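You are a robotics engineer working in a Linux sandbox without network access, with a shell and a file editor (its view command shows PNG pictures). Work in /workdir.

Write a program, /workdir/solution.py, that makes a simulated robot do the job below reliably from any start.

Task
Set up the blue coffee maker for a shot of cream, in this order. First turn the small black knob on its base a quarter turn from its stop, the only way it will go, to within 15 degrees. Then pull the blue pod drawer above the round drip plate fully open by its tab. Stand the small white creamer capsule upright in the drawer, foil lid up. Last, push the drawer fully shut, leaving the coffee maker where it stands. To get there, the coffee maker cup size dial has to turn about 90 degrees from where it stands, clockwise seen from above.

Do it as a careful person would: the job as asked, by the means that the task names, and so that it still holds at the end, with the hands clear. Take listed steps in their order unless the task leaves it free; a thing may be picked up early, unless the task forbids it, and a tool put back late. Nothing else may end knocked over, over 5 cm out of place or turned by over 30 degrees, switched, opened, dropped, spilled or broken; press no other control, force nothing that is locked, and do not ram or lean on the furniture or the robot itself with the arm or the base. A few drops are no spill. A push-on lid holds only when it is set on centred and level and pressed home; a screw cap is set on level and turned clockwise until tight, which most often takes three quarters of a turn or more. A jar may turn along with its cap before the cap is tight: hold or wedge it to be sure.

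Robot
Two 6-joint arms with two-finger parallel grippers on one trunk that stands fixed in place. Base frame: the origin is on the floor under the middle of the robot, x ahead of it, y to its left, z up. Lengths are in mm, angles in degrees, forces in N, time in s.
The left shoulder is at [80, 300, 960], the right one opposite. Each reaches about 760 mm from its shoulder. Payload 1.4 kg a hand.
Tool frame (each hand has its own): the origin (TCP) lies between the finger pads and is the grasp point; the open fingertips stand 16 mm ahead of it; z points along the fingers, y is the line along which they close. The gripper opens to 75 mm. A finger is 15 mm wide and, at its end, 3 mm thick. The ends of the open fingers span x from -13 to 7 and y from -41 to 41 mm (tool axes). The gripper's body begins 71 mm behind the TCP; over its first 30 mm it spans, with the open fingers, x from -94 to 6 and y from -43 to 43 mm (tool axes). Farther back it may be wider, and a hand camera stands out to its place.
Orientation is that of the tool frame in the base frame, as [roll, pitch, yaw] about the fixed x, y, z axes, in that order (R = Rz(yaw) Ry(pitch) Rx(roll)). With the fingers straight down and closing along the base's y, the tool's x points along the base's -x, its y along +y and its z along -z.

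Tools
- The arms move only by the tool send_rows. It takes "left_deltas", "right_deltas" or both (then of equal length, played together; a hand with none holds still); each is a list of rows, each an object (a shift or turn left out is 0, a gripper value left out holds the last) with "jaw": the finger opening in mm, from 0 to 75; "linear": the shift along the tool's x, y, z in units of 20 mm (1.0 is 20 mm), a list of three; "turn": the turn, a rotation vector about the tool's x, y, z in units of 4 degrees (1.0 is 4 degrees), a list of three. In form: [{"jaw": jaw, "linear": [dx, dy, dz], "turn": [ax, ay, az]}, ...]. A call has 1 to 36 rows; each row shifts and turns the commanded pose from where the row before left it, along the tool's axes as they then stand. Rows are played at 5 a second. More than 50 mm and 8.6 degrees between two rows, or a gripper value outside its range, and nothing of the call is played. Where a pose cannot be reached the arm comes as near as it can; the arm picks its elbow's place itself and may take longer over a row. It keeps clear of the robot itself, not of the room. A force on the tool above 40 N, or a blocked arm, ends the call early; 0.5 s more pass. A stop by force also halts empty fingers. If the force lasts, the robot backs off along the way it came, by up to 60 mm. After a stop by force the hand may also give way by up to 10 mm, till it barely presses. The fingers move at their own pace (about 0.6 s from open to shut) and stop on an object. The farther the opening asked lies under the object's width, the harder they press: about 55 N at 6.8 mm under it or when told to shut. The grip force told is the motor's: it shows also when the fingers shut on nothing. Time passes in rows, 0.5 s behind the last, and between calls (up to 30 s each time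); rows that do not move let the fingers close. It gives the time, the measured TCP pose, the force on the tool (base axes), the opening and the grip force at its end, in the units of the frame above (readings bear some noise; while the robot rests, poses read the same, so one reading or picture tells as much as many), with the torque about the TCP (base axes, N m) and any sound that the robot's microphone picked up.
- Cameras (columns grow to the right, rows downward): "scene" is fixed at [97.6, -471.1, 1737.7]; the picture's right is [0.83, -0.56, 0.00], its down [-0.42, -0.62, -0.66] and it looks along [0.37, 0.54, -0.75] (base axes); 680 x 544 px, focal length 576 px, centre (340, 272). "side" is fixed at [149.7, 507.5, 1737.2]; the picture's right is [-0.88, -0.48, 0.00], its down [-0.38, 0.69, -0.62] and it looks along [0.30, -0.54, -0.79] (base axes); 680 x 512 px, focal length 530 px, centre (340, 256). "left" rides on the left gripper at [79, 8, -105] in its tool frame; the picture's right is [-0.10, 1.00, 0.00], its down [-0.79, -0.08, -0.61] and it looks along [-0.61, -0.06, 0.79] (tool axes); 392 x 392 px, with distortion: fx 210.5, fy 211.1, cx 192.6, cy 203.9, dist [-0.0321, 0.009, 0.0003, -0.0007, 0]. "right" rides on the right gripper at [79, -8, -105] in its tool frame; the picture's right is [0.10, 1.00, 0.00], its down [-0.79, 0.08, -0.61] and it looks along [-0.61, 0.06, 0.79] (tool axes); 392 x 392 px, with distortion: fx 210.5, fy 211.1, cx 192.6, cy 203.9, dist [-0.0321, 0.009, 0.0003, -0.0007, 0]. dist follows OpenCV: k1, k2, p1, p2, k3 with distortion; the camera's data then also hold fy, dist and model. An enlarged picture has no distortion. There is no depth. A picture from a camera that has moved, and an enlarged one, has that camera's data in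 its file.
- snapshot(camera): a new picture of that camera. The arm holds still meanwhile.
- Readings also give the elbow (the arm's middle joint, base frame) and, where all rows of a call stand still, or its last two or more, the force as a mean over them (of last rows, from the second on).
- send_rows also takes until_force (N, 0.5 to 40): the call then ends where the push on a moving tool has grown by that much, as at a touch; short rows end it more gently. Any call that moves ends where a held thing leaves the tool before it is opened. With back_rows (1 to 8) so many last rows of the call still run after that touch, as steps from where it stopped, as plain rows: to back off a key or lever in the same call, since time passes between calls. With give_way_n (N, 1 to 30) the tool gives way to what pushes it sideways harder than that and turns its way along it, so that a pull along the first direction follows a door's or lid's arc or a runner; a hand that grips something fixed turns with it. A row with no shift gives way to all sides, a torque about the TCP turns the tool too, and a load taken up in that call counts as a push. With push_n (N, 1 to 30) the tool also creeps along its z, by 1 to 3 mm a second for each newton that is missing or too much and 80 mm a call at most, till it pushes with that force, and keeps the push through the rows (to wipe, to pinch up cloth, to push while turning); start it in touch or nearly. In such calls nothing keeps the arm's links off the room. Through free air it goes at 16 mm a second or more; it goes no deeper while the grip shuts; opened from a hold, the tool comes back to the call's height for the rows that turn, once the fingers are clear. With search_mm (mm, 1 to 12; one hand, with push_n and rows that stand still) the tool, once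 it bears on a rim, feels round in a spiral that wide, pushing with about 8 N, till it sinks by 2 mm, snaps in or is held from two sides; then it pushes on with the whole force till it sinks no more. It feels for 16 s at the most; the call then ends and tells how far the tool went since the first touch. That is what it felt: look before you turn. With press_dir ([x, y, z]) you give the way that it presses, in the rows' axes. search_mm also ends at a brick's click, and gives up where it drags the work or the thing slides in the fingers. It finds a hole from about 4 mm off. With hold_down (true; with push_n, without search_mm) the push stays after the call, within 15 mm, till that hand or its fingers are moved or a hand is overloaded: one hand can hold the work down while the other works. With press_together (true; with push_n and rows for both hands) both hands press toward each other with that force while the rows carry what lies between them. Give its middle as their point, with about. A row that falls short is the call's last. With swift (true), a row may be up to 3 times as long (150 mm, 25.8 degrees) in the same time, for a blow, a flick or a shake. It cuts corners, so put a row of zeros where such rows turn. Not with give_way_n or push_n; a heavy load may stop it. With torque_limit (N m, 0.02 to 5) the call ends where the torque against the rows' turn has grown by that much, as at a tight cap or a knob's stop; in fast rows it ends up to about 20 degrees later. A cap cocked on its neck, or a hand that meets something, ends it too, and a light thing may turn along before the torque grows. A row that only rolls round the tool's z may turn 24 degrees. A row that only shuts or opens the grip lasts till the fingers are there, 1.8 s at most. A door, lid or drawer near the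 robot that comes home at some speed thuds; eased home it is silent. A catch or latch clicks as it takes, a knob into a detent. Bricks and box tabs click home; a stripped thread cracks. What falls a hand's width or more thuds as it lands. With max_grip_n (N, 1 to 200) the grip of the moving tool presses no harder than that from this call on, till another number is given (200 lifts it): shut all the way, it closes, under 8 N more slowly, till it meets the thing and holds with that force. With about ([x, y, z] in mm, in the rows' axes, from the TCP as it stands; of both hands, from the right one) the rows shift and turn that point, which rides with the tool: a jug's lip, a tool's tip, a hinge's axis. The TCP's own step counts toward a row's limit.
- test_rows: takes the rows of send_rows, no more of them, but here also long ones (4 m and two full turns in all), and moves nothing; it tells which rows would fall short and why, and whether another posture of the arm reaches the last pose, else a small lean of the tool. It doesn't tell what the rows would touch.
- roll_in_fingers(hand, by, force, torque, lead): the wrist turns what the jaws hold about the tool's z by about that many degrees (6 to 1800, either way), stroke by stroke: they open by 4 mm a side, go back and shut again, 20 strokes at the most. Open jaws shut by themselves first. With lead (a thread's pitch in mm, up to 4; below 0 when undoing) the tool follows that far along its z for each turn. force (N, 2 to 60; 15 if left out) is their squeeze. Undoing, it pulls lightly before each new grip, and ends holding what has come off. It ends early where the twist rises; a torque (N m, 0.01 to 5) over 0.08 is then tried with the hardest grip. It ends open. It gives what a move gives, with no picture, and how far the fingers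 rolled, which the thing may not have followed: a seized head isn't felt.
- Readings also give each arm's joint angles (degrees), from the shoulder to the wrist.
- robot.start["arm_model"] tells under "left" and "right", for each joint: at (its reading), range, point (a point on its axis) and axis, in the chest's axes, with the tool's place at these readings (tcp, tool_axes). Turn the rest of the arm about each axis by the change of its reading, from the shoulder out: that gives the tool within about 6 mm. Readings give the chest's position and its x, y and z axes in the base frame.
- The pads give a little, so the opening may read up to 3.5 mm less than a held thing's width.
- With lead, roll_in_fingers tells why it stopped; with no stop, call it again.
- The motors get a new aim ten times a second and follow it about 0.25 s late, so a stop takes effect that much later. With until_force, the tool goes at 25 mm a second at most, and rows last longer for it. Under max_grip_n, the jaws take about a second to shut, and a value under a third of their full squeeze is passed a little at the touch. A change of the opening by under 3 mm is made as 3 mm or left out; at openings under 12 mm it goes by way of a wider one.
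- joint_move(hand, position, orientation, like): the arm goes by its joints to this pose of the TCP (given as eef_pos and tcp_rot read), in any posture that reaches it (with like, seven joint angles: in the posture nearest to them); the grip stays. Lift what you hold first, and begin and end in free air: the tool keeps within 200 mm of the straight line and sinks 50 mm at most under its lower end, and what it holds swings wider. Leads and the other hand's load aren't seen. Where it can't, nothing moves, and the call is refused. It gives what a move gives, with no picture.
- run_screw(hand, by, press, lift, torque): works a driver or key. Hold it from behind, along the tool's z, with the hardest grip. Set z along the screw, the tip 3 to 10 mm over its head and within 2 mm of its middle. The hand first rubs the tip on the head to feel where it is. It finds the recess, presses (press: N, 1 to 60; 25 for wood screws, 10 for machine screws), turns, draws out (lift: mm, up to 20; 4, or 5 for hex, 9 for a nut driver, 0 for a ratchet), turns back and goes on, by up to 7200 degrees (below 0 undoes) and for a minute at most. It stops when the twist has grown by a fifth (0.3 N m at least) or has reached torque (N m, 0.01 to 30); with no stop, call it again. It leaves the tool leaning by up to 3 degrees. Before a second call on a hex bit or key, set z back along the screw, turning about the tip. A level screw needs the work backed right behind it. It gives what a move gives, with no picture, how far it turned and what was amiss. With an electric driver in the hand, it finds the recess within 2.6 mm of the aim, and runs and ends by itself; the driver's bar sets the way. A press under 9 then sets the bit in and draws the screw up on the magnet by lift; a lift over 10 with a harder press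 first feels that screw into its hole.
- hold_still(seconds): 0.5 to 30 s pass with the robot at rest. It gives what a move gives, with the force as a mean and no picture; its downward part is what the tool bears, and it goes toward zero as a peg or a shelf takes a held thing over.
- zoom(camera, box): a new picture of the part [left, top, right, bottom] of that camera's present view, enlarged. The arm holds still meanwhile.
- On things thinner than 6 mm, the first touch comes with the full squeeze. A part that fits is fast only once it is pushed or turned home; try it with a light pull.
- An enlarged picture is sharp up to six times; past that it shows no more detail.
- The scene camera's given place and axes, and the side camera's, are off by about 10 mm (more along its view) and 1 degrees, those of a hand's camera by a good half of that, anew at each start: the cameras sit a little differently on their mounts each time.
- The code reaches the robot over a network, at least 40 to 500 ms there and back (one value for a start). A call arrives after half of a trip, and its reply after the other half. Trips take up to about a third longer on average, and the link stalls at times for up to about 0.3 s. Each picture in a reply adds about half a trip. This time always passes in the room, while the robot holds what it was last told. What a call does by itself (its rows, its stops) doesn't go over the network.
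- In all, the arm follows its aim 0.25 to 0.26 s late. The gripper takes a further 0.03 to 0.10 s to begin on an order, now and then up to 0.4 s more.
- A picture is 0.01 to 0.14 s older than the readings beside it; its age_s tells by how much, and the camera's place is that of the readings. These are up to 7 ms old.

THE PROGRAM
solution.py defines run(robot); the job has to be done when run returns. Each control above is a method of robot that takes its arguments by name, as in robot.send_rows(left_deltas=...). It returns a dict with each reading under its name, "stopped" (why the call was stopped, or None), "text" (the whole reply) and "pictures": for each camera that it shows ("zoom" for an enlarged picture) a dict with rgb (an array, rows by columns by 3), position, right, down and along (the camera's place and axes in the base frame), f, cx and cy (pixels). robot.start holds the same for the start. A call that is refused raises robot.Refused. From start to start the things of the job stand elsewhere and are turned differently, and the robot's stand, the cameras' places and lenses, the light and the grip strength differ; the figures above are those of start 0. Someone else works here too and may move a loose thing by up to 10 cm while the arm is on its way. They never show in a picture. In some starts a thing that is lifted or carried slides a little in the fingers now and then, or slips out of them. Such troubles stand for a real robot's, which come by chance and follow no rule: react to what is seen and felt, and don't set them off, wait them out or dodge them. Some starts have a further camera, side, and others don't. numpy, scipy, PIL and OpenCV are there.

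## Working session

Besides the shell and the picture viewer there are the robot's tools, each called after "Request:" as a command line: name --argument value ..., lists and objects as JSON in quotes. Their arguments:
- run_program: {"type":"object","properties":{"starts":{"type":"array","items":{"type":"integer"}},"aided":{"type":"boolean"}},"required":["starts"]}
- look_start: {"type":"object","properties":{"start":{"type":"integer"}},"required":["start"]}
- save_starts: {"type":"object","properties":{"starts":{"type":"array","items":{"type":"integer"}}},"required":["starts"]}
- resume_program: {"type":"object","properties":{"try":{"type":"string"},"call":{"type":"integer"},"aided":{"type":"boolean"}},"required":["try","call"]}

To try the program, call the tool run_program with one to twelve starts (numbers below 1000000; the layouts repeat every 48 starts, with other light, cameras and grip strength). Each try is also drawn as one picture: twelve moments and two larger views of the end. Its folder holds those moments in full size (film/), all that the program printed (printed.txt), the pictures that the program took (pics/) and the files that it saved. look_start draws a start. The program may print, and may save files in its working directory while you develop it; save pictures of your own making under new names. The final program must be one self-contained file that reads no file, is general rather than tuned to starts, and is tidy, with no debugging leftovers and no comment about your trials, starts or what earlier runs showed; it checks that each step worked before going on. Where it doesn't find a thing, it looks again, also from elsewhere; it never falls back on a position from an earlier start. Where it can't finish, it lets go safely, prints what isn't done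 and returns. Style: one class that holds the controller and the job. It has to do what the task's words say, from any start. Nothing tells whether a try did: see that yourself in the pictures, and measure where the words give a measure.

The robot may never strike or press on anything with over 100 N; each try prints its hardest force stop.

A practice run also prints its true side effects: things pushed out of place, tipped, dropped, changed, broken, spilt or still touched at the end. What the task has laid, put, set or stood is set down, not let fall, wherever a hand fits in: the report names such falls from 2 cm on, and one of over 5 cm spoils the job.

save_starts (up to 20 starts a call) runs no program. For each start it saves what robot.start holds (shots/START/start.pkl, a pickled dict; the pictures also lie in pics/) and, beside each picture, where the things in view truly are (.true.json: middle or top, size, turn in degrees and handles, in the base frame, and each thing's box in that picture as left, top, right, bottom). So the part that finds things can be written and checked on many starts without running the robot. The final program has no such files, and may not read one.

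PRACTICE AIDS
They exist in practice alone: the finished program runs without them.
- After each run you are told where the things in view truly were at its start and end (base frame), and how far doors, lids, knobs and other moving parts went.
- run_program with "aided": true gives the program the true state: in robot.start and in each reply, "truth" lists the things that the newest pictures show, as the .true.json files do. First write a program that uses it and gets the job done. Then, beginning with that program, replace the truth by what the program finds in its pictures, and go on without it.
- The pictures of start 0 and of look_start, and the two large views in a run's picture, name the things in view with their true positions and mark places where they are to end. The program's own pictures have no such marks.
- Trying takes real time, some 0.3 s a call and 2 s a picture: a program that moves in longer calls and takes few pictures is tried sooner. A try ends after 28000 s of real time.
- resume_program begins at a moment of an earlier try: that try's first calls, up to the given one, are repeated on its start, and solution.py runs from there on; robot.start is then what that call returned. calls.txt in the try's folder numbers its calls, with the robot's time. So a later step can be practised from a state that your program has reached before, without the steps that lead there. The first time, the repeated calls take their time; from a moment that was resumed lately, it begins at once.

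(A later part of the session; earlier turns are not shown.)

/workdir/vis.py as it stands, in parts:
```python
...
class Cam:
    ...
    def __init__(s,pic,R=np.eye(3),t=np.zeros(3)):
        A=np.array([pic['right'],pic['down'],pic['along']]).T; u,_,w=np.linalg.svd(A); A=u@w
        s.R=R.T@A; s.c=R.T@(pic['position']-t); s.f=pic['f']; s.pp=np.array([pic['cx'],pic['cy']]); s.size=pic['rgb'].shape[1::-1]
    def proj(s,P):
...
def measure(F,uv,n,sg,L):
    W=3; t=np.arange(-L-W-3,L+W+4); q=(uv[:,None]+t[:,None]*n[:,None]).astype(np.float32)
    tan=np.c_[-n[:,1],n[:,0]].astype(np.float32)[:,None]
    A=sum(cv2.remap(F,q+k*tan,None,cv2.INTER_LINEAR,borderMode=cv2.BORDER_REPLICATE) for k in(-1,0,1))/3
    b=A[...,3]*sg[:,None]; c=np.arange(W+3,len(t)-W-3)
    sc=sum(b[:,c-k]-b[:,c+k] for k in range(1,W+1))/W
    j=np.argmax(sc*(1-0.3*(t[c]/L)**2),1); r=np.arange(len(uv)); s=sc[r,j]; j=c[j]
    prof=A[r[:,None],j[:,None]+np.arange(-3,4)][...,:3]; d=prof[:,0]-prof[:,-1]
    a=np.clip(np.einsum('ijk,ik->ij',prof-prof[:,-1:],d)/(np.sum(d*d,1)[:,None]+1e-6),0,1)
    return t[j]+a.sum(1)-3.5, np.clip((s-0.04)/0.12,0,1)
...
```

View /workdir/pics/a.png

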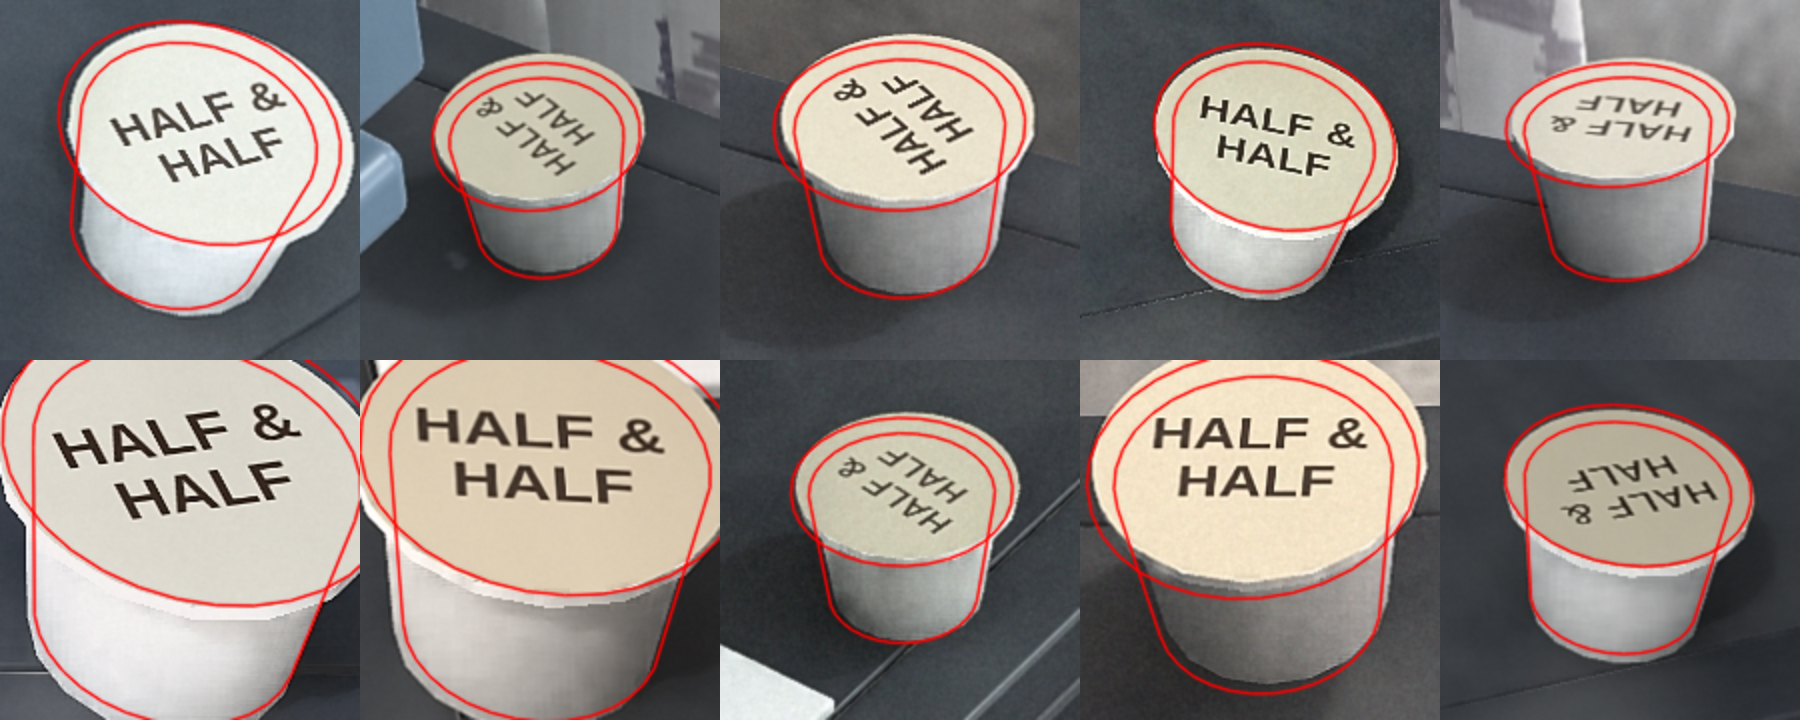

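```bash
mkdir -p /workdir/src; cd /workdir/src; cat > a_head.py <<'E'
"""Sets up the pod coffee maker: turn the dial, open the drawer, load the creamer capsule, shut the drawer.

All work is planned in the coffee maker's frame: origin under its middle, x toward its back, y to the left, z up.
A solid model of the coffee maker is fitted to the pictures. That places the fixed cameras in this frame and,
through the hand cameras, tells how far each arm's joints truly are from their readings.
Lengths are in mm and angles in degrees; poses are 4 x 4 matrices.
"""
import itertools
from types import SimpleNamespace

import cv2
import numpy as np
from scipy.ndimage import maximum_filter
from scipy.spatial import ConvexHull
from scipy.spatial.transform import Rotation

# ---------------------------------------------------------------- poses

def spin(degrees):
    """Rotation matrix of a rotation vector."""
    return cv2.Rodrigues(np.radians(np.asarray(degrees, float)))[0]


def spin_of(rotation):
    """Rotation vector of a rotation matrix."""
    return Rotation.from_matrix(rotation).as_rotvec(degrees=True)


def pose_of(place=(0, 0, 0), rotation=np.eye(3)):
    pose = np.eye(4)
    pose[:3, :3], pose[:3, 3] = rotation, place
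    return pose


def inverse(pose):
    return pose_of(-pose[:3, :3].T @ pose[:3, 3], pose[:3, :3].T)


def carried(pose, points):
    return np.asarray(points, float) @ pose[:3, :3].T + pose[:3, 3]


def shifted(pose, shift):
    return pose_of(pose[:3, 3] + shift, pose[:3, :3])


def level(heading):
    return np.array([np.cos(np.radians(heading)), np.sin(np.radians(heading)), 0.0])


def tool_at(point, heading, lean, pad=(0, 0, 0)):
    """Tool pose whose fingers close level, lean from straight down toward a heading and have `pad` at a point."""
    rotation = spin([0, 0, heading]) @ spin([0, -lean, 0]) @ np.diag([-1.0, 1.0, -1.0])
    return pose_of(np.asarray(point, float) - rotation @ np.asarray(pad, float), rotation)


def backed(pose, back, up):
    """A tool pose drawn back, level, against its heading, and raised."""
    ahead = np.cross(pose[:3, 1], [0, 0, 1])
    return shifted(pose, -back * ahead / np.linalg.norm(ahead) + [0, 0, up])


def between(first, last, pace, turn_pace):
    """Evenly spaced poses after the first one up to the last."""
    shift, turn = last[:3, 3] - first[:3, 3], spin_of(last[:3, :3] @ first[:3, :3].T)
    count = int(np.ceil(max(np.linalg.norm(shift) / pace, np.linalg.norm(turn) / turn_pace, 1)))
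    return [pose_of(first[:3, 3] + shift * k / count, spin(turn * k / count) @ first[:3, :3])
            for k in range(1, count + 1)]


def wrapped(angle):
    return (angle + 180) % 360 - 180


# ---------------------------------------------------------------- shapes

BLUE, OTHER, FOIL, CUP, AIR = range(5)


def block(xs, ys, zs, radius=0.0):
    """Corners of a box with rounded edges."""
    octant = np.array([(i, j, 3 - i - j) for i in range(4) for j in range(4 - i)], float)
    octant /= np.linalg.norm(octant, axis=1, keepdims=True)
    spans = np.array([xs, ys, zs], float)
    corner = np.ptp(spans, axis=1) / 2 - radius + radius * octant
    return np.vstack([spans.mean(1) + corner * signs for signs in itertools.product((-1, 1), repeat=3)])


def lathe(x, y, *rings, count=32):
    """Points on upright rings, each given as (radius, height)."""
    angles = np.linspace(0, 2 * np.pi, count, endpoint=False)
    return np.vstack([np.c_[x + r * np.cos(angles), y + r * np.sin(angles), np.full(count, z)] for r, z in rings])


def solid(material, corners):
    planes = np.unique(np.round(ConvexHull(corners).equations, 5), axis=0)
    return SimpleNamespace(material=material, corners=corners, planes=planes)


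def slid(part, shift):
    planes = np.c_[part.planes[:, :3], part.planes[:, 3] - part.planes[:, :3] @ shift]
    return SimpleNamespace(material=part.material, corners=part.corners + shift, planes=planes)


KNOB = np.array([-77.0, 36.1, 45.2])
KNOB_TOP = 49.5
TAB = np.array([-82.0, 0.0, 169.5])
TRAVEL = 95.0
TRAY_FLOOR = np.array([-11.0, 0.0, 158.0])
TRAY_HALF = np.array([45.0, 38.0])
COUNTER = -3.0
CAPSULE_HEIGHT = 24.0
CAPSULE_RADIUS = 19.0
MIDDLE = np.array([-40.0, 0.0, 110.0])

HOUSING = [
    solid(BLUE, block((-97.8, 98.7), (-62.3, 62.3), (0.1, 34), 13.3)),
    solid(BLUE, block((54.6, 98), (-57.9, 57.9), (30, 269.6), 16.2)),
    solid(BLUE, lathe(-6.7, 0, (60.2, 186.6), (60.2, 222.8))),
    solid(OTHER, lathe(-6.7, 0, (61.1, 222.8), (61.1, 258), (59.5, 281.3))),
    solid(OTHER, block((-80, -60), (-15, 15), (272, 280))),
    solid(BLUE, block((-36.8, 62), (45.7, 53.7), (147.6, 187), 1.5)),
    solid(BLUE, block((-36.8, 62), (-53.7, -45.7), (147.6, 187), 1.5)),
    solid(OTHER, lathe(-5.8, 0, (45.7, 34), (45.7, 35.9))),
    solid(OTHER, lathe(*KNOB[:2], (7.6, 41.2), (9.6, 43.2), (9.6, 47.1), (7.6, 49.1), count=16)),
    solid(OTHER, lathe(*KNOB[:2], (4.8, 34), (4.8, 41.2), count=16)),
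    solid(OTHER, lathe(-78, -38.2, (8.8, 34), (8.8, 38.9), count=16)),
]
DRAWER = [
    solid(BLUE, block((-68.6, -62.2), (-45.1, 45.1), (151.9, 188.3), 2)),
    solid(BLUE, block((-94.9, -67.6), (-12.2, 12.2), (162.7, 176.4), 3.7)),
    solid(OTHER, block((-62.2, 38), (-41, 41), (154, 183), 3)),
]
CAPSULE = [
    solid(FOIL, lathe(0, 0, (CAPSULE_RADIUS, 22.7), (CAPSULE_RADIUS, CAPSULE_HEIGHT))),
    solid(CUP, lathe(0, 0, (13, 0), (16, 22.7))),
]

# One finger in the tool frame, y counted from its pad: the outline that the hand camera sees, and its bulk.
FINGER_OUTLINE = np.array([[7.6, 25.6, -55], [7.2, 7.5, -10.8], [7.2, 2.7, 16.3], [6.8, 0, 16], [-6.1, -0.4, 13],
                           [-44.1, 1.9, -28]])
FINGER_PROFILE = np.array([[7, 16], [-4, 16], [-44, -26], [-60, -41], [-80, -49], [-94, -51], [-94, -61], [7, -61],
                           [7, -11], [7, 16]], float)


def machine_parts(opened):
    return HOUSING + [slid(part, np.array([-opened, 0, 0])) for part in DRAWER]


def on_both_fingers(points, width):
    return [points * [1, side, 1] + [0, side * width / 2, 0] for side in (1, -1)]


def lattice(xs, ys, zs, gap=14.0):
    axes = [np.linspace(low, high, int((high - low) / gap) + 2) for low, high in (xs, ys, zs)]
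    return np.array(list(itertools.product(*axes)))


def hand_points(width, mount):
    """Points on the hand, but for its fingertips, in the tool frame."""
    profile = np.vstack([np.linspace(a, b, 6) for a, b in zip(FINGER_PROFILE, FINGER_PROFILE[1:])])
    profile = profile[profile[:, 1] < -15]
    thickness = np.interp(profile[:, 1], [-61, -11, 16], [30, 7.5, 3])
    finger = np.vstack([np.c_[profile[:, 0], share * thickness, profile[:, 1]] for share in (0, 0.35, 0.7, 1)])
    return np.vstack(on_both_fingers(finger, width) + [
        lattice((-94, 6), (-48, 48), (-85, -72)),
        lattice((-105, -72), (-14, 14), (-115, -85)),
        lathe(-43, 0, *[(31, z) for z in range(-260, -85, 15)], count=12),
        lattice((-120, -60), (-35, 35), (-270, -170), 25),
        lattice((-10, 70), (-12, 12), (-120, -110)),
        carried(mount, lattice((-12, 12), (-12, 12), (-26, -2))),
    ])


def clearance(points, parts):
    """Least distance of points from solids and from the plane that the coffee maker stands on."""
    return min([points[:, 2].min()]
               + [(points @ part.planes[:, :3].T + part.planes[:, 3]).max(1).min() for part in parts])


E
cat > b_vision.py <<'E'
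# ---------------------------------------------------------------- pictures

BLUE_STEP = np.array([-1.0, 0.0, 1.0])
DARK_STEP = np.full(3, -1 / 6)


def camera_of(picture):
    """Pose of a picture's camera as it is given, in the base frame."""
    left, _, right = np.linalg.svd(np.array([picture["right"], picture["down"], picture["along"]], float).T)
    return pose_of(picture["position"], left @ right)


def view_of(picture):
    rgb = cv2.GaussianBlur(picture["rgb"].astype(np.float32), (0, 0), 0.8)
    return SimpleNamespace(f=picture["f"], centre=np.array([picture["cx"], picture["cy"]]), rgb=rgb,
                           logs=np.log(rgb + 12), size=np.array(rgb.shape[1::-1]),
                           hidden=np.zeros(rgb.shape[:2], np.uint8))


def project(view, camera, points):
    local = (points - camera[:3, 3]) @ camera[:3, :3]
    return view.centre + view.f * local[..., :2] / np.maximum(local[..., 2:], 1)


def rays(view, camera, pixels):
    return np.c_[(pixels - view.centre) / view.f, np.ones(len(pixels))] @ camera[:3, :3].T


def sample(image, pixels):
    return cv2.remap(image, pixels.astype(np.float32), None, cv2.INTER_LINEAR, borderMode=cv2.BORDER_REPLICATE)


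def in_sight(view, pixels, border=6):
    inside = ((pixels > border) & (pixels < view.size - 1 - border)).all(-1)
    index = np.clip(np.round(pixels).astype(int), 0, view.size - 1)
    return inside & (view.hidden[index[..., 1], index[..., 0]] == 0)


def hide(view, camera, points, margin):
    """Marks the part of a view that a convex body covers as telling nothing."""
    hull = cv2.convexHull(project(view, camera, points).astype(np.int32))
    cv2.fillConvexPoly(view.hidden, hull, 1)
    cv2.polylines(view.hidden, [hull], True, 1, int(2 * margin) + 1)


def first_hit(parts, view, camera, pixels):
    """Index of the solid that each pixel shows, or -1."""
    directions = rays(view, camera, pixels)
    depth, index = np.full(len(pixels), np.inf), np.full(len(pixels), -1)
    for number, part in enumerate(parts):
        corners = project(view, camera, part.corners)
        near = np.flatnonzero(((pixels >= corners.min(0)) & (pixels <= corners.max(0))).all(1))
        slope = directions[near] @ part.planes[:, :3].T
        meets = -(part.planes[:, :3] @ camera[:3, 3] + part.planes[:, 3]) / np.where(slope == 0, 1e-9, slope)
        enters, leaves = np.where(slope < 0, meets, 0).max(1), np.where(slope >= 0, meets, np.inf).min(1)
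        hit = (enters < leaves) & (enters < depth[near])
        depth[near[hit]], index[near[hit]] = enters[hit], number
    return index


def contours(parts, view, camera, drawn=None, gap=5):
    """Visible outlines of solids: points, outward picture normals, and the materials inside and outside."""
    found = []
    for number in range(len(parts)) if drawn is None else drawn:
        corners = parts[number].corners
        pixels = project(view, camera, corners)
        start = cv2.convexHull(pixels.astype(np.float32), returnPoints=False)[:, 0]
        end = np.roll(start, -1)
        sides = pixels[end] - pixels[start]
        lengths = np.linalg.norm(sides, axis=1) + 1e-9
        run = np.r_[0, np.cumsum(lengths)]
        at = np.linspace(0, run[-1], int(np.clip(run[-1] / gap, 24, 600)), endpoint=False)
        side = np.searchsorted(run, at, "right") - 1
        normals = sides[side, ::-1] * [1, -1] / lengths[side, None]
        normals *= np.sign(np.sum(normals * (pixels[start[side]] - pixels[start].mean(0)), 1))[:, None]
        first, last, share = corners[start[side]], corners[end[side]], (at - run[side]) / lengths[side]
        depths = [np.maximum((points - camera[:3, 3]) @ camera[:3, 2], 1) for points in (first, last)]
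        share = share * depths[0] / (share * depths[0] + (1 - share) * depths[1])
        found.append(np.c_[first + share[:, None] * (last - first), normals, np.full(len(at), number)])
    found = np.vstack(found)
    points, normals, numbers = found[:, :3], found[:, 3:5], found[:, 5]
    pixels = project(view, camera, points)
    hits = first_hit(parts, view, camera, np.vstack([pixels + k * normals for k in (-0.3, 0.7, -2.5, 2.5)]))
    hits = hits.reshape(4, -1)
    inner, outer, deep, wide = np.array([part.material for part in parts] + [AIR])[hits]
    keep = (hits[0] == numbers) & (inner == deep) & (outer == wide) & (inner != outer)
    return points[keep], normals[keep], inner[keep], outer[keep]


def blue_edges(parts, drawn=None):
    """Edge model of where blue parts meet anything else. Its normals point away from the blue."""
    def outline(view, camera):
        points, normals, inner, outer = contours(parts, view, camera, drawn)
        keep = (inner == BLUE) | (outer == BLUE)
        return points[keep], (normals * np.where(inner == BLUE, 1, -1)[:, None])[keep]
    return SimpleNamespace(outline=outline, step=BLUE_STEP, pivot=MIDDLE)


def capsule_edges(drawn=None):
    """Edge model of the capsule, on a ground of any colour."""
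    def outline(view, camera):
        points, normals, _, outer = contours(CAPSULE, view, camera, drawn, gap=4)
        return points[outer == AIR], normals[outer == AIR]
    return SimpleNamespace(outline=outline, step=None, pivot=np.array([0, 0, CAPSULE_HEIGHT]))


def finger_edges(width):
    """Edge model of the dark fingers in their own hand's camera."""
    def outline(view, camera):
        points, normals = [], []
        for side, line in zip((1, -1), on_both_fingers(FINGER_OUTLINE, width)):
            for first, last, count in zip(line, line[1:], (14, 10, 3, 5, 20)):
                along = np.diff(project(view, camera, np.array([first, last])), axis=0)[0]
                points.append(first + (np.arange(count)[:, None] + 0.5) / count * (last - first))
                normals.append(np.tile(side * along[::-1] * [-1, 1] / np.linalg.norm(along), (count, 1)))
        return np.vstack(points), np.vstack(normals)
    return SimpleNamespace(outline=outline, step=DARK_STEP, pivot=np.array([79.0, 0, -105]))


def find_edges(view, model, camera, reach):
    """Looks along each outline normal for the edge: points, normals, offsets in pixels and strengths from 0 to 1."""
    points, normals = model.outline(view, camera)
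    pixels = project(view, camera, points)
    seen = in_sight(view, pixels)
    points, normals, pixels = points[seen], normals[seen], pixels[seen]
    if not len(points):
        return points, normals, np.zeros(0), np.zeros(0)
    offsets = np.arange(-reach - 3, reach + 4)
    probes = pixels[:, None] + offsets[:, None] * normals[:, None]
    across = (normals[:, ::-1] * [1, -1])[:, None]
    logs, rgb = (sum(sample(image, probes + k * across) for k in (-1, 0, 1)) / 3 for image in (view.logs, view.rgb))
    middle = np.arange(3, len(offsets) - 3)
    steps = sum(logs[:, middle - k] - logs[:, middle + k] for k in (1, 2, 3)) / 3
    steps = np.abs(steps).max(2) if model.step is None else steps @ model.step
    best = np.argmax(np.minimum(steps, 0.25 + 0.2 * steps) * (1 - 0.3 * (offsets[middle] / reach) ** 2), 1)
    rows = np.arange(len(points))
    profile = rgb[rows[:, None], middle[best, None] + np.arange(-3, 4)]
    profile -= profile[:, -1:]
    inside = np.einsum("ijk,ik->ij", profile, profile[:, 0]) / (np.sum(profile[:, 0] ** 2, 1, keepdims=True) + 1e-6)
    return (points, normals, offsets[middle[best]] + np.clip(inside, 0, 1).sum(1) - 3.5,
            np.clip((steps[rows, best] - 0.04) / 0.12, 0, 1))


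def sensitivity(view, camera, points, normals, pivot):
    """Pixels along the normals for each mm and degree that the model moves about its pivot."""
    local = (points - camera[:3, 3]) @ camera[:3, :3]
    depth = np.maximum(local[:, 2:], 1)
    pull = np.c_[normals, -np.sum(normals * local[:, :2] / depth, 1)] * view.f / depth @ camera[:3, :3].T
    return np.c_[pull, np.radians(np.cross(points - pivot, pull))]


def displaced(camera, motion, pivot):
    """The camera in the frame of a model that has made a motion (shift, rotation vector) about its pivot."""
    rotation = spin(motion[3:])
    return inverse(pose_of(pivot + motion[:3] - rotation @ pivot, rotation)) @ camera


def motion_between(camera, later, pivot):
    change = camera @ inverse(later)
    return np.r_[carried(change, pivot) - pivot, spin_of(change[:3, :3])]


def edge_field(view, step, blur):
    """Direction of the colour step at each pixel, with a length near 1 on clear edges."""
    logs = cv2.GaussianBlur(view.logs, (0, 0), blur)
    slopes = np.stack([cv2.Sobel(logs, -1, 1, 0), cv2.Sobel(logs, -1, 0, 1)], -1) * blur / 8
    if step is None:
        strongest = np.argmax(np.sum(slopes ** 2, -1), -1)[..., None, None]
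        field = np.take_along_axis(slopes, strongest, 2)[:, :, 0]
    else:
        field = -np.einsum("ijkl,k->ijl", slopes, step)
    field /= np.linalg.norm(field, axis=2, keepdims=True) + 0.03
    field[view.hidden > 0] = 0
    field[[0, -1]] = field[:, [0, -1]] = 0
    return field


def match(view, model, camera, reach, scales, rolls=(0,), blur=3):
    """Best shifted, scaled and rolled copy of the outline: its score, points and pixels."""
    points, normals = model.outline(view, camera)
    every = len(points) // 250 + 1
    points, normals = points[::every], normals[::every]
    if len(points) < 8:
        return 0.0, points, None
    pixels, field = project(view, camera, points), edge_field(view, model.step, blur)
    axis = np.arange(-(reach // blur), reach // blur + 1) * blur
    shifts = np.array(list(itertools.product(axis, axis)))
    best = (-np.inf,)
    for scale, roll in itertools.product(scales, rolls):
        turn = spin([0, 0, roll])[:2, :2].T
        copies = pixels.mean(0) + scale * (pixels - pixels.mean(0)) @ turn + shifts[:, None]
        index = np.clip(np.round(copies).astype(int), 0, view.size - 1)
        agreement = np.einsum("ijk,jk->ij", field[index[..., 1], index[..., 0]], normals @ turn)
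        scores = (np.abs(agreement) if model.step is None else agreement).mean(1)
        if scores.max() > best[0]:
            best = scores.max(), points, copies[np.argmax(scores)]
    return best


def align(view, model, prior, stiffness, points, pixels):
    """The camera near the prior one that shows the points at the pixels."""
    camera = prior
    for _ in range(4):
        slopes = np.vstack([sensitivity(view, camera, points, np.tile(axis, (len(points), 1)), model.pivot)
                            for axis in np.eye(2)])
        misses = (pixels - project(view, camera, points)).T.ravel()
        weight = 0.3 / len(points)
        pull = weight * slopes.T @ misses - stiffness @ motion_between(prior, camera, model.pivot)
        camera = displaced(camera, np.linalg.solve(weight * slopes.T @ slopes + stiffness, pull), model.pivot)
    return camera


def refine(view, model, camera, prior, stiffness):
    """Draws the outline onto the picture's edges. The quality is the share of it that ends on a clear edge."""
    result = SimpleNamespace(camera=camera, quality=0.0, count=0, information=np.zeros((6, 6)))
    for reach in (10, 7, 5, 4, 3, 3):
        points, normals, offsets, strengths = find_edges(view, model, camera, reach)
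        if len(points) < 12:
            return SimpleNamespace(camera=camera, quality=0.0, count=0, information=np.zeros((6, 6)))
        slopes = sensitivity(view, camera, points, normals, model.pivot)
        drift, motion = motion_between(prior, camera, model.pivot), np.zeros(6)
        for spread in np.maximum(reach / np.array([1, 2, 3, 4, 4]), 1.3):
            weights = 0.15 * strengths / (1 + ((offsets - slopes @ motion) / spread) ** 2) ** 2
            information = slopes.T @ (slopes * weights[:, None])
            motion = np.linalg.solve(information + stiffness, slopes.T @ (weights * offsets) - stiffness @ drift)
        camera = displaced(camera, motion, model.pivot)
        quality = np.mean(strengths * (np.abs(offsets - slopes @ motion) < 1.6))
        result = SimpleNamespace(camera=camera, quality=quality, count=len(points), information=information)
    return result


def fit(view, model, prior, covariance, reach, scales=(0.94, 1, 1.06), rolls=(0,)):
    """Fits an edge model both from the prior camera and from the best match within reach; gives the better fit."""
    stiffness = np.linalg.inv(covariance)
    starts = [prior]
    _, points, pixels = match(view, model, prior, int(reach), scales, rolls)
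    if pixels is not None:
        starts.append(align(view, model, prior, stiffness, points, pixels))
    return max((refine(view, model, start, prior, stiffness) for start in starts), key=lambda found: found.quality)


def spread(*deviations):
    return np.diag(np.square(np.array(deviations, float)))


def search_machine(view, camera):
    """Looks for the coffee maker among the blue patches of a whole picture: its pose in the camera's frame, or None."""
    blueness = cv2.GaussianBlur(view.logs @ BLUE_STEP, (0, 0), 2)
    mask = cv2.morphologyEx(np.uint8(blueness > np.median(blueness) + 0.22), cv2.MORPH_OPEN, np.ones((5, 5)))
    _, _, stats, centres = cv2.connectedComponentsWithStats(mask)
    model, loose = blue_edges(machine_parts(0)), np.linalg.inv(spread(300, 300, 300, 1, 1, 6))
    best = None
    for patch in 1 + np.argsort(-stats[1:, cv2.CC_STAT_AREA])[:4]:
        if stats[patch, cv2.CC_STAT_AREA] < 500:
            break
        depth = view.f * 165 / np.sqrt(stats[patch, cv2.CC_STAT_AREA])
        middle = camera[:3, 3] + depth * rays(view, camera, centres[patch][None])[0]
        guesses = []
        for yaw in range(-72, 73, 12):
            turn = spin([0, 0, yaw])
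            prior = inverse(pose_of(middle - turn @ [25, 0, 130], turn)) @ camera
            guesses.append((prior, *match(view, model, prior, 45, 1.07 ** np.arange(-5, 6))))
        for prior, _, points, pixels in sorted(guesses, key=lambda guess: -guess[1])[:3]:
            if pixels is not None:
                start = align(view, model, prior, loose, points, pixels)
                found = refine(view, model, start, start, loose)
                if best is None or found.quality > best.quality:
                    best = found
        if best is not None and best.quality > 0.5:
            break
    return best.camera if best is not None and best.quality > 0.35 else None


def flattened(view, camera, middle, half, pitch):
    """A level square about a point as seen from above: its colours, which of them are seen, and their places."""
    axis = np.arange(-half, half + pitch / 2, pitch)
    places = np.asarray(middle, float) + np.stack([*np.meshgrid(axis, axis), np.zeros((len(axis),) * 2)], -1)
    pixels = project(view, camera, places)
    return sample(view.rgb, pixels), in_sight(view, pixels, 1), places


def pointer_angle(view, camera):
    """Heading of the white mark on the knob, or None where it is not clearly seen."""
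    top = np.r_[KNOB[:2], KNOB_TOP]
    rgb, seen, places = flattened(view, camera, top, 12, 0.2)
    offsets, grey = places[..., :2] - top[:2], rgb.min(2)
    radius = np.linalg.norm(offsets, axis=2)
    dark, bright = np.median(grey[radius < 7]), np.percentile(grey[radius < 9], 98)
    if not seen[radius < 9].all() or bright < 1.6 * dark + 25:
        return None
    _, labels = cv2.connectedComponents(np.uint8((grey > (dark + bright) / 2) & (radius < 11)))
    central = labels[(radius < 7) & (labels > 0)]
    if not len(central):
        return None
    mark = offsets[labels == np.bincount(central).argmax()]
    variances, axes = np.linalg.eigh(np.cov(mark.T))
    middle, axis = mark.mean(0), axes[:, 1] * np.sign(axes[:, 1] @ mark.mean(0))
    if not 8 < len(mark) * 0.04 < 50 or variances[1] < 2.5 * variances[0] or axis @ middle < 0.8 * np.hypot(*middle):
        return None
    return np.degrees(np.arctan2(axis[1], axis[0]))


def disc_candidates(view, camera, middle, half, count):
    """Places in a level square where a bright disc of the capsule lid's size may lie, the likeliest first."""
    pitch = 1.5
    rgb, seen, places = flattened(view, camera, middle, half + 25, pitch)
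    flat = SimpleNamespace(logs=np.log(rgb + 12), hidden=np.uint8(~seen))
    field, grey = edge_field(flat, None, 1), rgb.mean(2)
    rim, face = np.zeros(grey.shape), []
    for heading in range(0, 360, 15):
        outward = level(heading)[:2]
        at_rim, within = (tuple(-np.round(outward[::-1] * radius / pitch).astype(int)) for radius in (19, 14.5))
        rim += np.abs(np.roll(field @ outward, at_rim, (0, 1))) / 24
        face.append(np.roll(grey, within, (0, 1)))
    score = rim * np.clip(np.percentile(face, 25, axis=0) / np.percentile(view.rgb, 95) / 0.65, 0, 1) ** 2
    score[np.abs(places - middle).max(2) > half] = 0
    peaks = (score == maximum_filter(score, 15)) & (score > 0.3)
    return places[peaks][np.argsort(-score[peaks])[:count]]


def shows_print(view, camera):
    """Whether a capsule seen from above bears the dark print of its foil lid on an even, light ground."""
    rgb, _, places = flattened(view, camera, [0, 0, CAPSULE_HEIGHT], 18, 0.3)
    grey, radius = rgb.mean(2), np.linalg.norm(places[..., :2], axis=2)
    ground = np.percentile(grey[radius < 17], 70)
    dark = grey < 0.75 * ground
    return ground > 60 and 0.06 < dark[radius < 11].mean() < 0.7 and dark[(radius > 16) & (radius < 17.5)].mean() < 0.3


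E
cd /workdir; cat > t8.py <<'E'
exec(open('src/a_head.py').read()+open('src/b_vision.py').read())
import pickle,json,glob,time
np.set_printoptions(precision=1,suppress=True,linewidth=160)
for s in range(40):
    d=pickle.load(open(f'shots/{s}/start.pkl','rb')); T={}
    for f in glob.glob(f'shots/{s}/pics/*.true.json'):
        for t in json.load(open(f))['things']: T[t['name']]=t
    R=spin([0,0,-7]); M=pose_of(np.array(T['coffee maker cup size dial']['centre'])-R@[-77,36,44],R); cup=carried(inverse(M),T['plain creamer cup']['centre'])
    out=f'{s:2d}'
    for c in('scene','side'):
        p=d['pictures'][c]; v=view_of(p); t0=time.time(); cam=search_machine(v,camera_of(p))
        if cam is None: out+=' NONE'; continue
        E=inverse(M)@camera_of(p)@inverse(cam)
        C=disc_candidates(v,cam,np.array([-20,-60,21.]),300,5); k=[i for i,x in enumerate(C) if np.linalg.norm((x-cup)[:2])<10]
        out+=f' | {np.linalg.norm(E[:3,3]):3.0f}mm {np.linalg.norm(spin_of(E[:3,:3])):.1f}d cup{k}/{len(C)} {time.time()-t0:.0f}s'
    print(out,end='\n' if s%2 else '   ')
E
time python3 t8.py
```

```text
 0 |  20mm 0.9d cup[0]/5 3s |  21mm 1.0d cup[0]/5 4s    1 |  23mm 1.2d cup[0]/5 2s |   8mm 1.1d cup[0]/5 2s
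 2 |  29mm 0.9d cup[0]/5 2s |   5mm 1.6d cup[0]/5 2s    3 |  42mm 1.8d cup[0]/5 2s |  19mm 0.3d cup[0]/5 2s
 4 |   5mm 0.2d cup[0]/5 2s |  11mm 0.8d cup[0]/5 2s    5 |  29mm 0.7d cup[0]/5 2s |  10mm 0.5d cup[0]/5 2s
 6 |  19mm 0.8d cup[0]/5 2s |  11mm 0.5d cup[0]/5 2s    7 |  19mm 0.6d cup[0]/5 2s |  14mm 0.5d cup[0]/5 2s
 8 |  25mm 0.7d cup[0]/5 2s |  25mm 0.2d cup[0]/5 2s    9 |  29mm 1.5d cup[0]/5 2s |  25mm 1.3d cup[0]/5 2s
10 |  14mm 0.5d cup[0]/5 2s |  27mm 0.3d cup[0]/5 2s   11 |  27mm 0.9d cup[0]/5 2s |  13mm 0.4d cup[0]/5 2s
12 |  34mm 0.6d cup[0]/5 2s |  18mm 0.7d cup[0]/5 2s   13 |  31mm 1.9d cup[0]/5 2s |   8mm 1.2d cup[]/5 2s
14 |  17mm 1.0d cup[0]/5 2s |  14mm 0.6d cup[0]/5 2s   15 |  40mm 1.1d cup[0]/5 2s |  28mm 0.8d cup[0]/5 2s
16 |  12mm 0.7d cup[0]/5 2s |  20mm 0.9d cup[0]/5 2s   17 |  15mm 0.8d cup[0]/5 2s |  21mm 0.9d cup[0]/5 2s
18 |  16mm 0.6d cup[0]/5 2s |  13mm 0.6d cup[0]/5 2s   19 |  26mm 1.0d cup[0]/5 2s |  26mm 1.2d cup[0]/5 2s
20 |  16mm 0.9d cup[0]/5 2s |   9mm 0.3d cup[0]/5 2s   21 |  24mm 0.7d cup[0]/5 2s |   7mm 0.7d cup[0]/5 2s
22 |  17mm 0.9d cup[0]/5 2s |  13mm 0.3d cup[0]/5 2s   23 |  34mm 0.7d cup[0]/5 2s |  24mm 0.6d cup[0]/5 2s
24 |  36mm 1.5d cup[0]/5 2s |  16mm 0.5d cup[0]/5 2s   25 |  18mm 0.5d cup[0]/5 2s |  19mm 0.9d cup[0]/5 2s
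26 |  11mm 1.2d cup[0]/5 2s |  20mm 0.3d cup[0]/5 2s   27 |  18mm 0.6d cup[0]/5 2s |  14mm 1.0d cup[0]/5 2s
28 |  29mm 1.1d cup[0]/5 3s |  13mm 0.6d cup[0]/5 2s   29 |  18mm 0.7d cup[0]/5 2s |  31mm 0.6d cup[]/5 4s
30 |  28mm 0.8d cup[0]/5 2s |  12mm 0.8d cup[0]/5 2s   31 |  11mm 1.0d cup[0]/5 2s |  13mm 0.5d cup[0]/5 2s
32 |  30mm 0.5d cup[0]/5 2s |  25mm 0.7d cup[0]/5 2s   33 |  23mm 1.8d cup[0]/5 2s |  20mm 0.7d cup[0]/5 2s
34 |  13mm 1.2d cup[0]/5 2s |  21mm 0.6d cup[0]/5 2s   35 |  18mm 1.3d cup[0]/5 2s |  16mm 0.5d cup[0]/5 2s
36 |   4mm 0.5d cup[0]/5 2s |  13mm 1.1d cup[0]/5 2s   37 |  39mm 0.8d cup[0]/5 2s |   6mm 1.4d cup[0]/5 2s
38 |  25mm 1.1d cup[0]/5 2s |  20mm 0.2d cup[0]/5 2s   39 |  20mm 1.4d cup[0]/5 2s |  29mm 0.8d cup[0]/5 2s
real	3m0.769s
user	2m57.424s
sys	0m4.453s
```

```bash
cd /workdir && ls && cat src/a_head.py
```

```text
ba.pkl
base.py
kin.py
mo.py
mont.py
pics
runs
shots
solution.py
src
start0
t1.py
t2.py
t3.py
t4.py
t5.py
t6.py
t7.py
t8.py
tab.py
vis.py
"""Sets up the pod coffee maker: turn the dial, open the drawer, load the creamer capsule, shut the drawer.

All work is planned in the coffee maker's frame: origin under its middle, x toward its back, y to the left, z up.
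A solid model of the coffee maker is fitted to the pictures. That places the fixed cameras in this frame and,
through the hand cameras, tells how far each arm's joints truly are from their readings.
Lengths are in mm and angles in degrees; poses are 4 x 4 matrices.
"""
import itertools
from types import SimpleNamespace

import cv2
import numpy as np
from scipy.ndimage import maximum_filter
from scipy.spatial import ConvexHull
from scipy.spatial.transform import Rotation

# ---------------------------------------------------------------- poses

def spin(degrees):
    """Rotation matrix of a rotation vector."""
    return cv2.Rodrigues(np.radians(np.asarray(degrees, float)))[0]


def spin_of(rotation):
    """Rotation vector of a rotation matrix."""
    return Rotation.from_matrix(rotation).as_rotvec(degrees=True)


def pose_of(place=(0, 0, 0), rotation=np.eye(3)):
    pose = np.eye(4)
    pose[:3, :3], pose[:3, 3] = rotation, place
    return pose


def inverse(pose):
    return pose_of(-pose[:3, :3].T @ pose[:3, 3], pose[:3, :3].T)


def carried(pose, points):
    return np.asarray(points, float) @ pose[:3, :3].T + pose[:3, 3]


def shifted(pose, shift):
    return pose_of(pose[:3, 3] + shift, pose[:3, :3])


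def level(heading):
    return np.array([np.cos(np.radians(heading)), np.sin(np.radians(heading)), 0.0])


def tool_at(point, heading, lean, pad=(0, 0, 0)):
    """Tool pose whose fingers close level, lean from straight down toward a heading and have `pad` at a point."""
    rotation = spin([0, 0, heading]) @ spin([0, -lean, 0]) @ np.diag([-1.0, 1.0, -1.0])
    return pose_of(np.asarray(point, float) - rotation @ np.asarray(pad, float), rotation)


def backed(pose, back, up):
    """A tool pose drawn back, level, against its heading, and raised."""
    ahead = np.cross(pose[:3, 1], [0, 0, 1])
    return shifted(pose, -back * ahead / np.linalg.norm(ahead) + [0, 0, up])


def between(first, last, pace, turn_pace):
    """Evenly spaced poses after the first one up to the last."""
    shift, turn = last[:3, 3] - first[:3, 3], spin_of(last[:3, :3] @ first[:3, :3].T)
    count = int(np.ceil(max(np.linalg.norm(shift) / pace, np.linalg.norm(turn) / turn_pace, 1)))
    return [pose_of(first[:3, 3] + shift * k / count, spin(turn * k / count) @ first[:3, :3])
            for k in range(1, count + 1)]


def wrapped(angle):
    return (angle + 180) % 360 - 180


# ---------------------------------------------------------------- shapes

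BLUE, OTHER, FOIL, CUP, AIR = range(5)


def block(xs, ys, zs, radius=0.0):
    """Corners of a box with rounded edges."""
    octant = np.array([(i, j, 3 - i - j) for i in range(4) for j in range(4 - i)], float)
    octant /= np.linalg.norm(octant, axis=1, keepdims=True)
    spans = np.array([xs, ys, zs], float)
    corner = np.ptp(spans, axis=1) / 2 - radius + radius * octant
    return np.vstack([spans.mean(1) + corner * signs for signs in itertools.product((-1, 1), repeat=3)])


def lathe(x, y, *rings, count=32):
    """Points on upright rings, each given as (radius, height)."""
    angles = np.linspace(0, 2 * np.pi, count, endpoint=False)
    return np.vstack([np.c_[x + r * np.cos(angles), y + r * np.sin(angles), np.full(count, z)] for r, z in rings])


def solid(material, corners):
    planes = np.unique(np.round(ConvexHull(corners).equations, 5), axis=0)
    return SimpleNamespace(material=material, corners=corners, planes=planes)


def slid(part, shift):
    planes = np.c_[part.planes[:, :3], part.planes[:, 3] - part.planes[:, :3] @ shift]
    return SimpleNamespace(material=part.material, corners=part.corners + shift, planes=planes)


KNOB = np.array([-77.0, 36.1, 45.2])
KNOB_TOP = 49.5
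TAB = np.array([-82.0, 0.0, 169.5])
TRAVEL = 95.0
TRAY_FLOOR = np.array([-11.0, 0.0, 158.0])
TRAY_HALF = np.array([45.0, 38.0])
COUNTER = -3.0
CAPSULE_HEIGHT = 24.0
CAPSULE_RADIUS = 19.0
MIDDLE = np.array([-40.0, 0.0, 110.0])

HOUSING = [
    solid(BLUE, block((-97.8, 98.7), (-62.3, 62.3), (0.1, 34), 13.3)),
    solid(BLUE, block((54.6, 98), (-57.9, 57.9), (30, 269.6), 16.2)),
    solid(BLUE, lathe(-6.7, 0, (60.2, 186.6), (60.2, 222.8))),
    solid(OTHER, lathe(-6.7, 0, (61.1, 222.8), (61.1, 258), (59.5, 281.3))),
    solid(OTHER, block((-80, -60), (-15, 15), (272, 280))),
    solid(BLUE, block((-36.8, 62), (45.7, 53.7), (147.6, 187), 1.5)),
    solid(BLUE, block((-36.8, 62), (-53.7, -45.7), (147.6, 187), 1.5)),
    solid(OTHER, lathe(-5.8, 0, (45.7, 34), (45.7, 35.9))),
    solid(OTHER, lathe(*KNOB[:2], (7.6, 41.2), (9.6, 43.2), (9.6, 47.1), (7.6, 49.1), count=16)),
    solid(OTHER, lathe(*KNOB[:2], (4.8, 34), (4.8, 41.2), count=16)),
    solid(OTHER, lathe(-78, -38.2, (8.8, 34), (8.8, 38.9), count=16)),
]
DRAWER = [
    solid(BLUE, block((-68.6, -62.2), (-45.1, 45.1), (151.9, 188.3), 2)),
    solid(BLUE, block((-94.9, -67.6), (-12.2, 12.2), (162.7, 176.4), 3.7)),
    solid(OTHER, block((-62.2, 38), (-41, 41), (154, 183), 3)),
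]
CAPSULE = [
    solid(FOIL, lathe(0, 0, (CAPSULE_RADIUS, 22.7), (CAPSULE_RADIUS, CAPSULE_HEIGHT))),
    solid(CUP, lathe(0, 0, (13, 0), (16, 22.7))),
]

# One finger in the tool frame, y counted from its pad: the outline that the hand camera sees, and its bulk.
FINGER_OUTLINE = np.array([[7.6, 25.6, -55], [7.2, 7.5, -10.8], [7.2, 2.7, 16.3], [6.8, 0, 16], [-6.1, -0.4, 13],
                           [-44.1, 1.9, -28]])
FINGER_PROFILE = np.array([[7, 16], [-4, 16], [-44, -26], [-60, -41], [-80, -49], [-94, -51], [-94, -61], [7, -61],
                           [7, -11], [7, 16]], float)


def machine_parts(opened):
    return HOUSING + [slid(part, np.array([-opened, 0, 0])) for part in DRAWER]


def on_both_fingers(points, width):
    return [points * [1, side, 1] + [0, side * width / 2, 0] for side in (1, -1)]


def lattice(xs, ys, zs, gap=14.0):
    axes = [np.linspace(low, high, int((high - low) / gap) + 2) for low, high in (xs, ys, zs)]
    return np.array(list(itertools.product(*axes)))


def hand_points(width, mount):
    """Points on the hand, but for its fingertips, in the tool frame."""
    profile = np.vstack([np.linspace(a, b, 6) for a, b in zip(FINGER_PROFILE, FINGER_PROFILE[1:])])
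    profile = profile[profile[:, 1] < -15]
    thickness = np.interp(profile[:, 1], [-61, -11, 16], [30, 7.5, 3])
    finger = np.vstack([np.c_[profile[:, 0], share * thickness, profile[:, 1]] for share in (0, 0.35, 0.7, 1)])
    return np.vstack(on_both_fingers(finger, width) + [
        lattice((-94, 6), (-48, 48), (-85, -72)),
        lattice((-105, -72), (-14, 14), (-115, -85)),
        lathe(-43, 0, *[(31, z) for z in range(-260, -85, 15)], count=12),
        lattice((-120, -60), (-35, 35), (-270, -170), 25),
        lattice((-10, 70), (-12, 12), (-120, -110)),
        carried(mount, lattice((-12, 12), (-12, 12), (-26, -2))),
    ])


def clearance(points, parts):
    """Least distance of points from solids and from the plane that the coffee maker stands on."""
    return min([points[:, 2].min()]
               + [(points @ part.planes[:, :3].T + part.planes[:, 3]).max(1).min() for part in parts])
```

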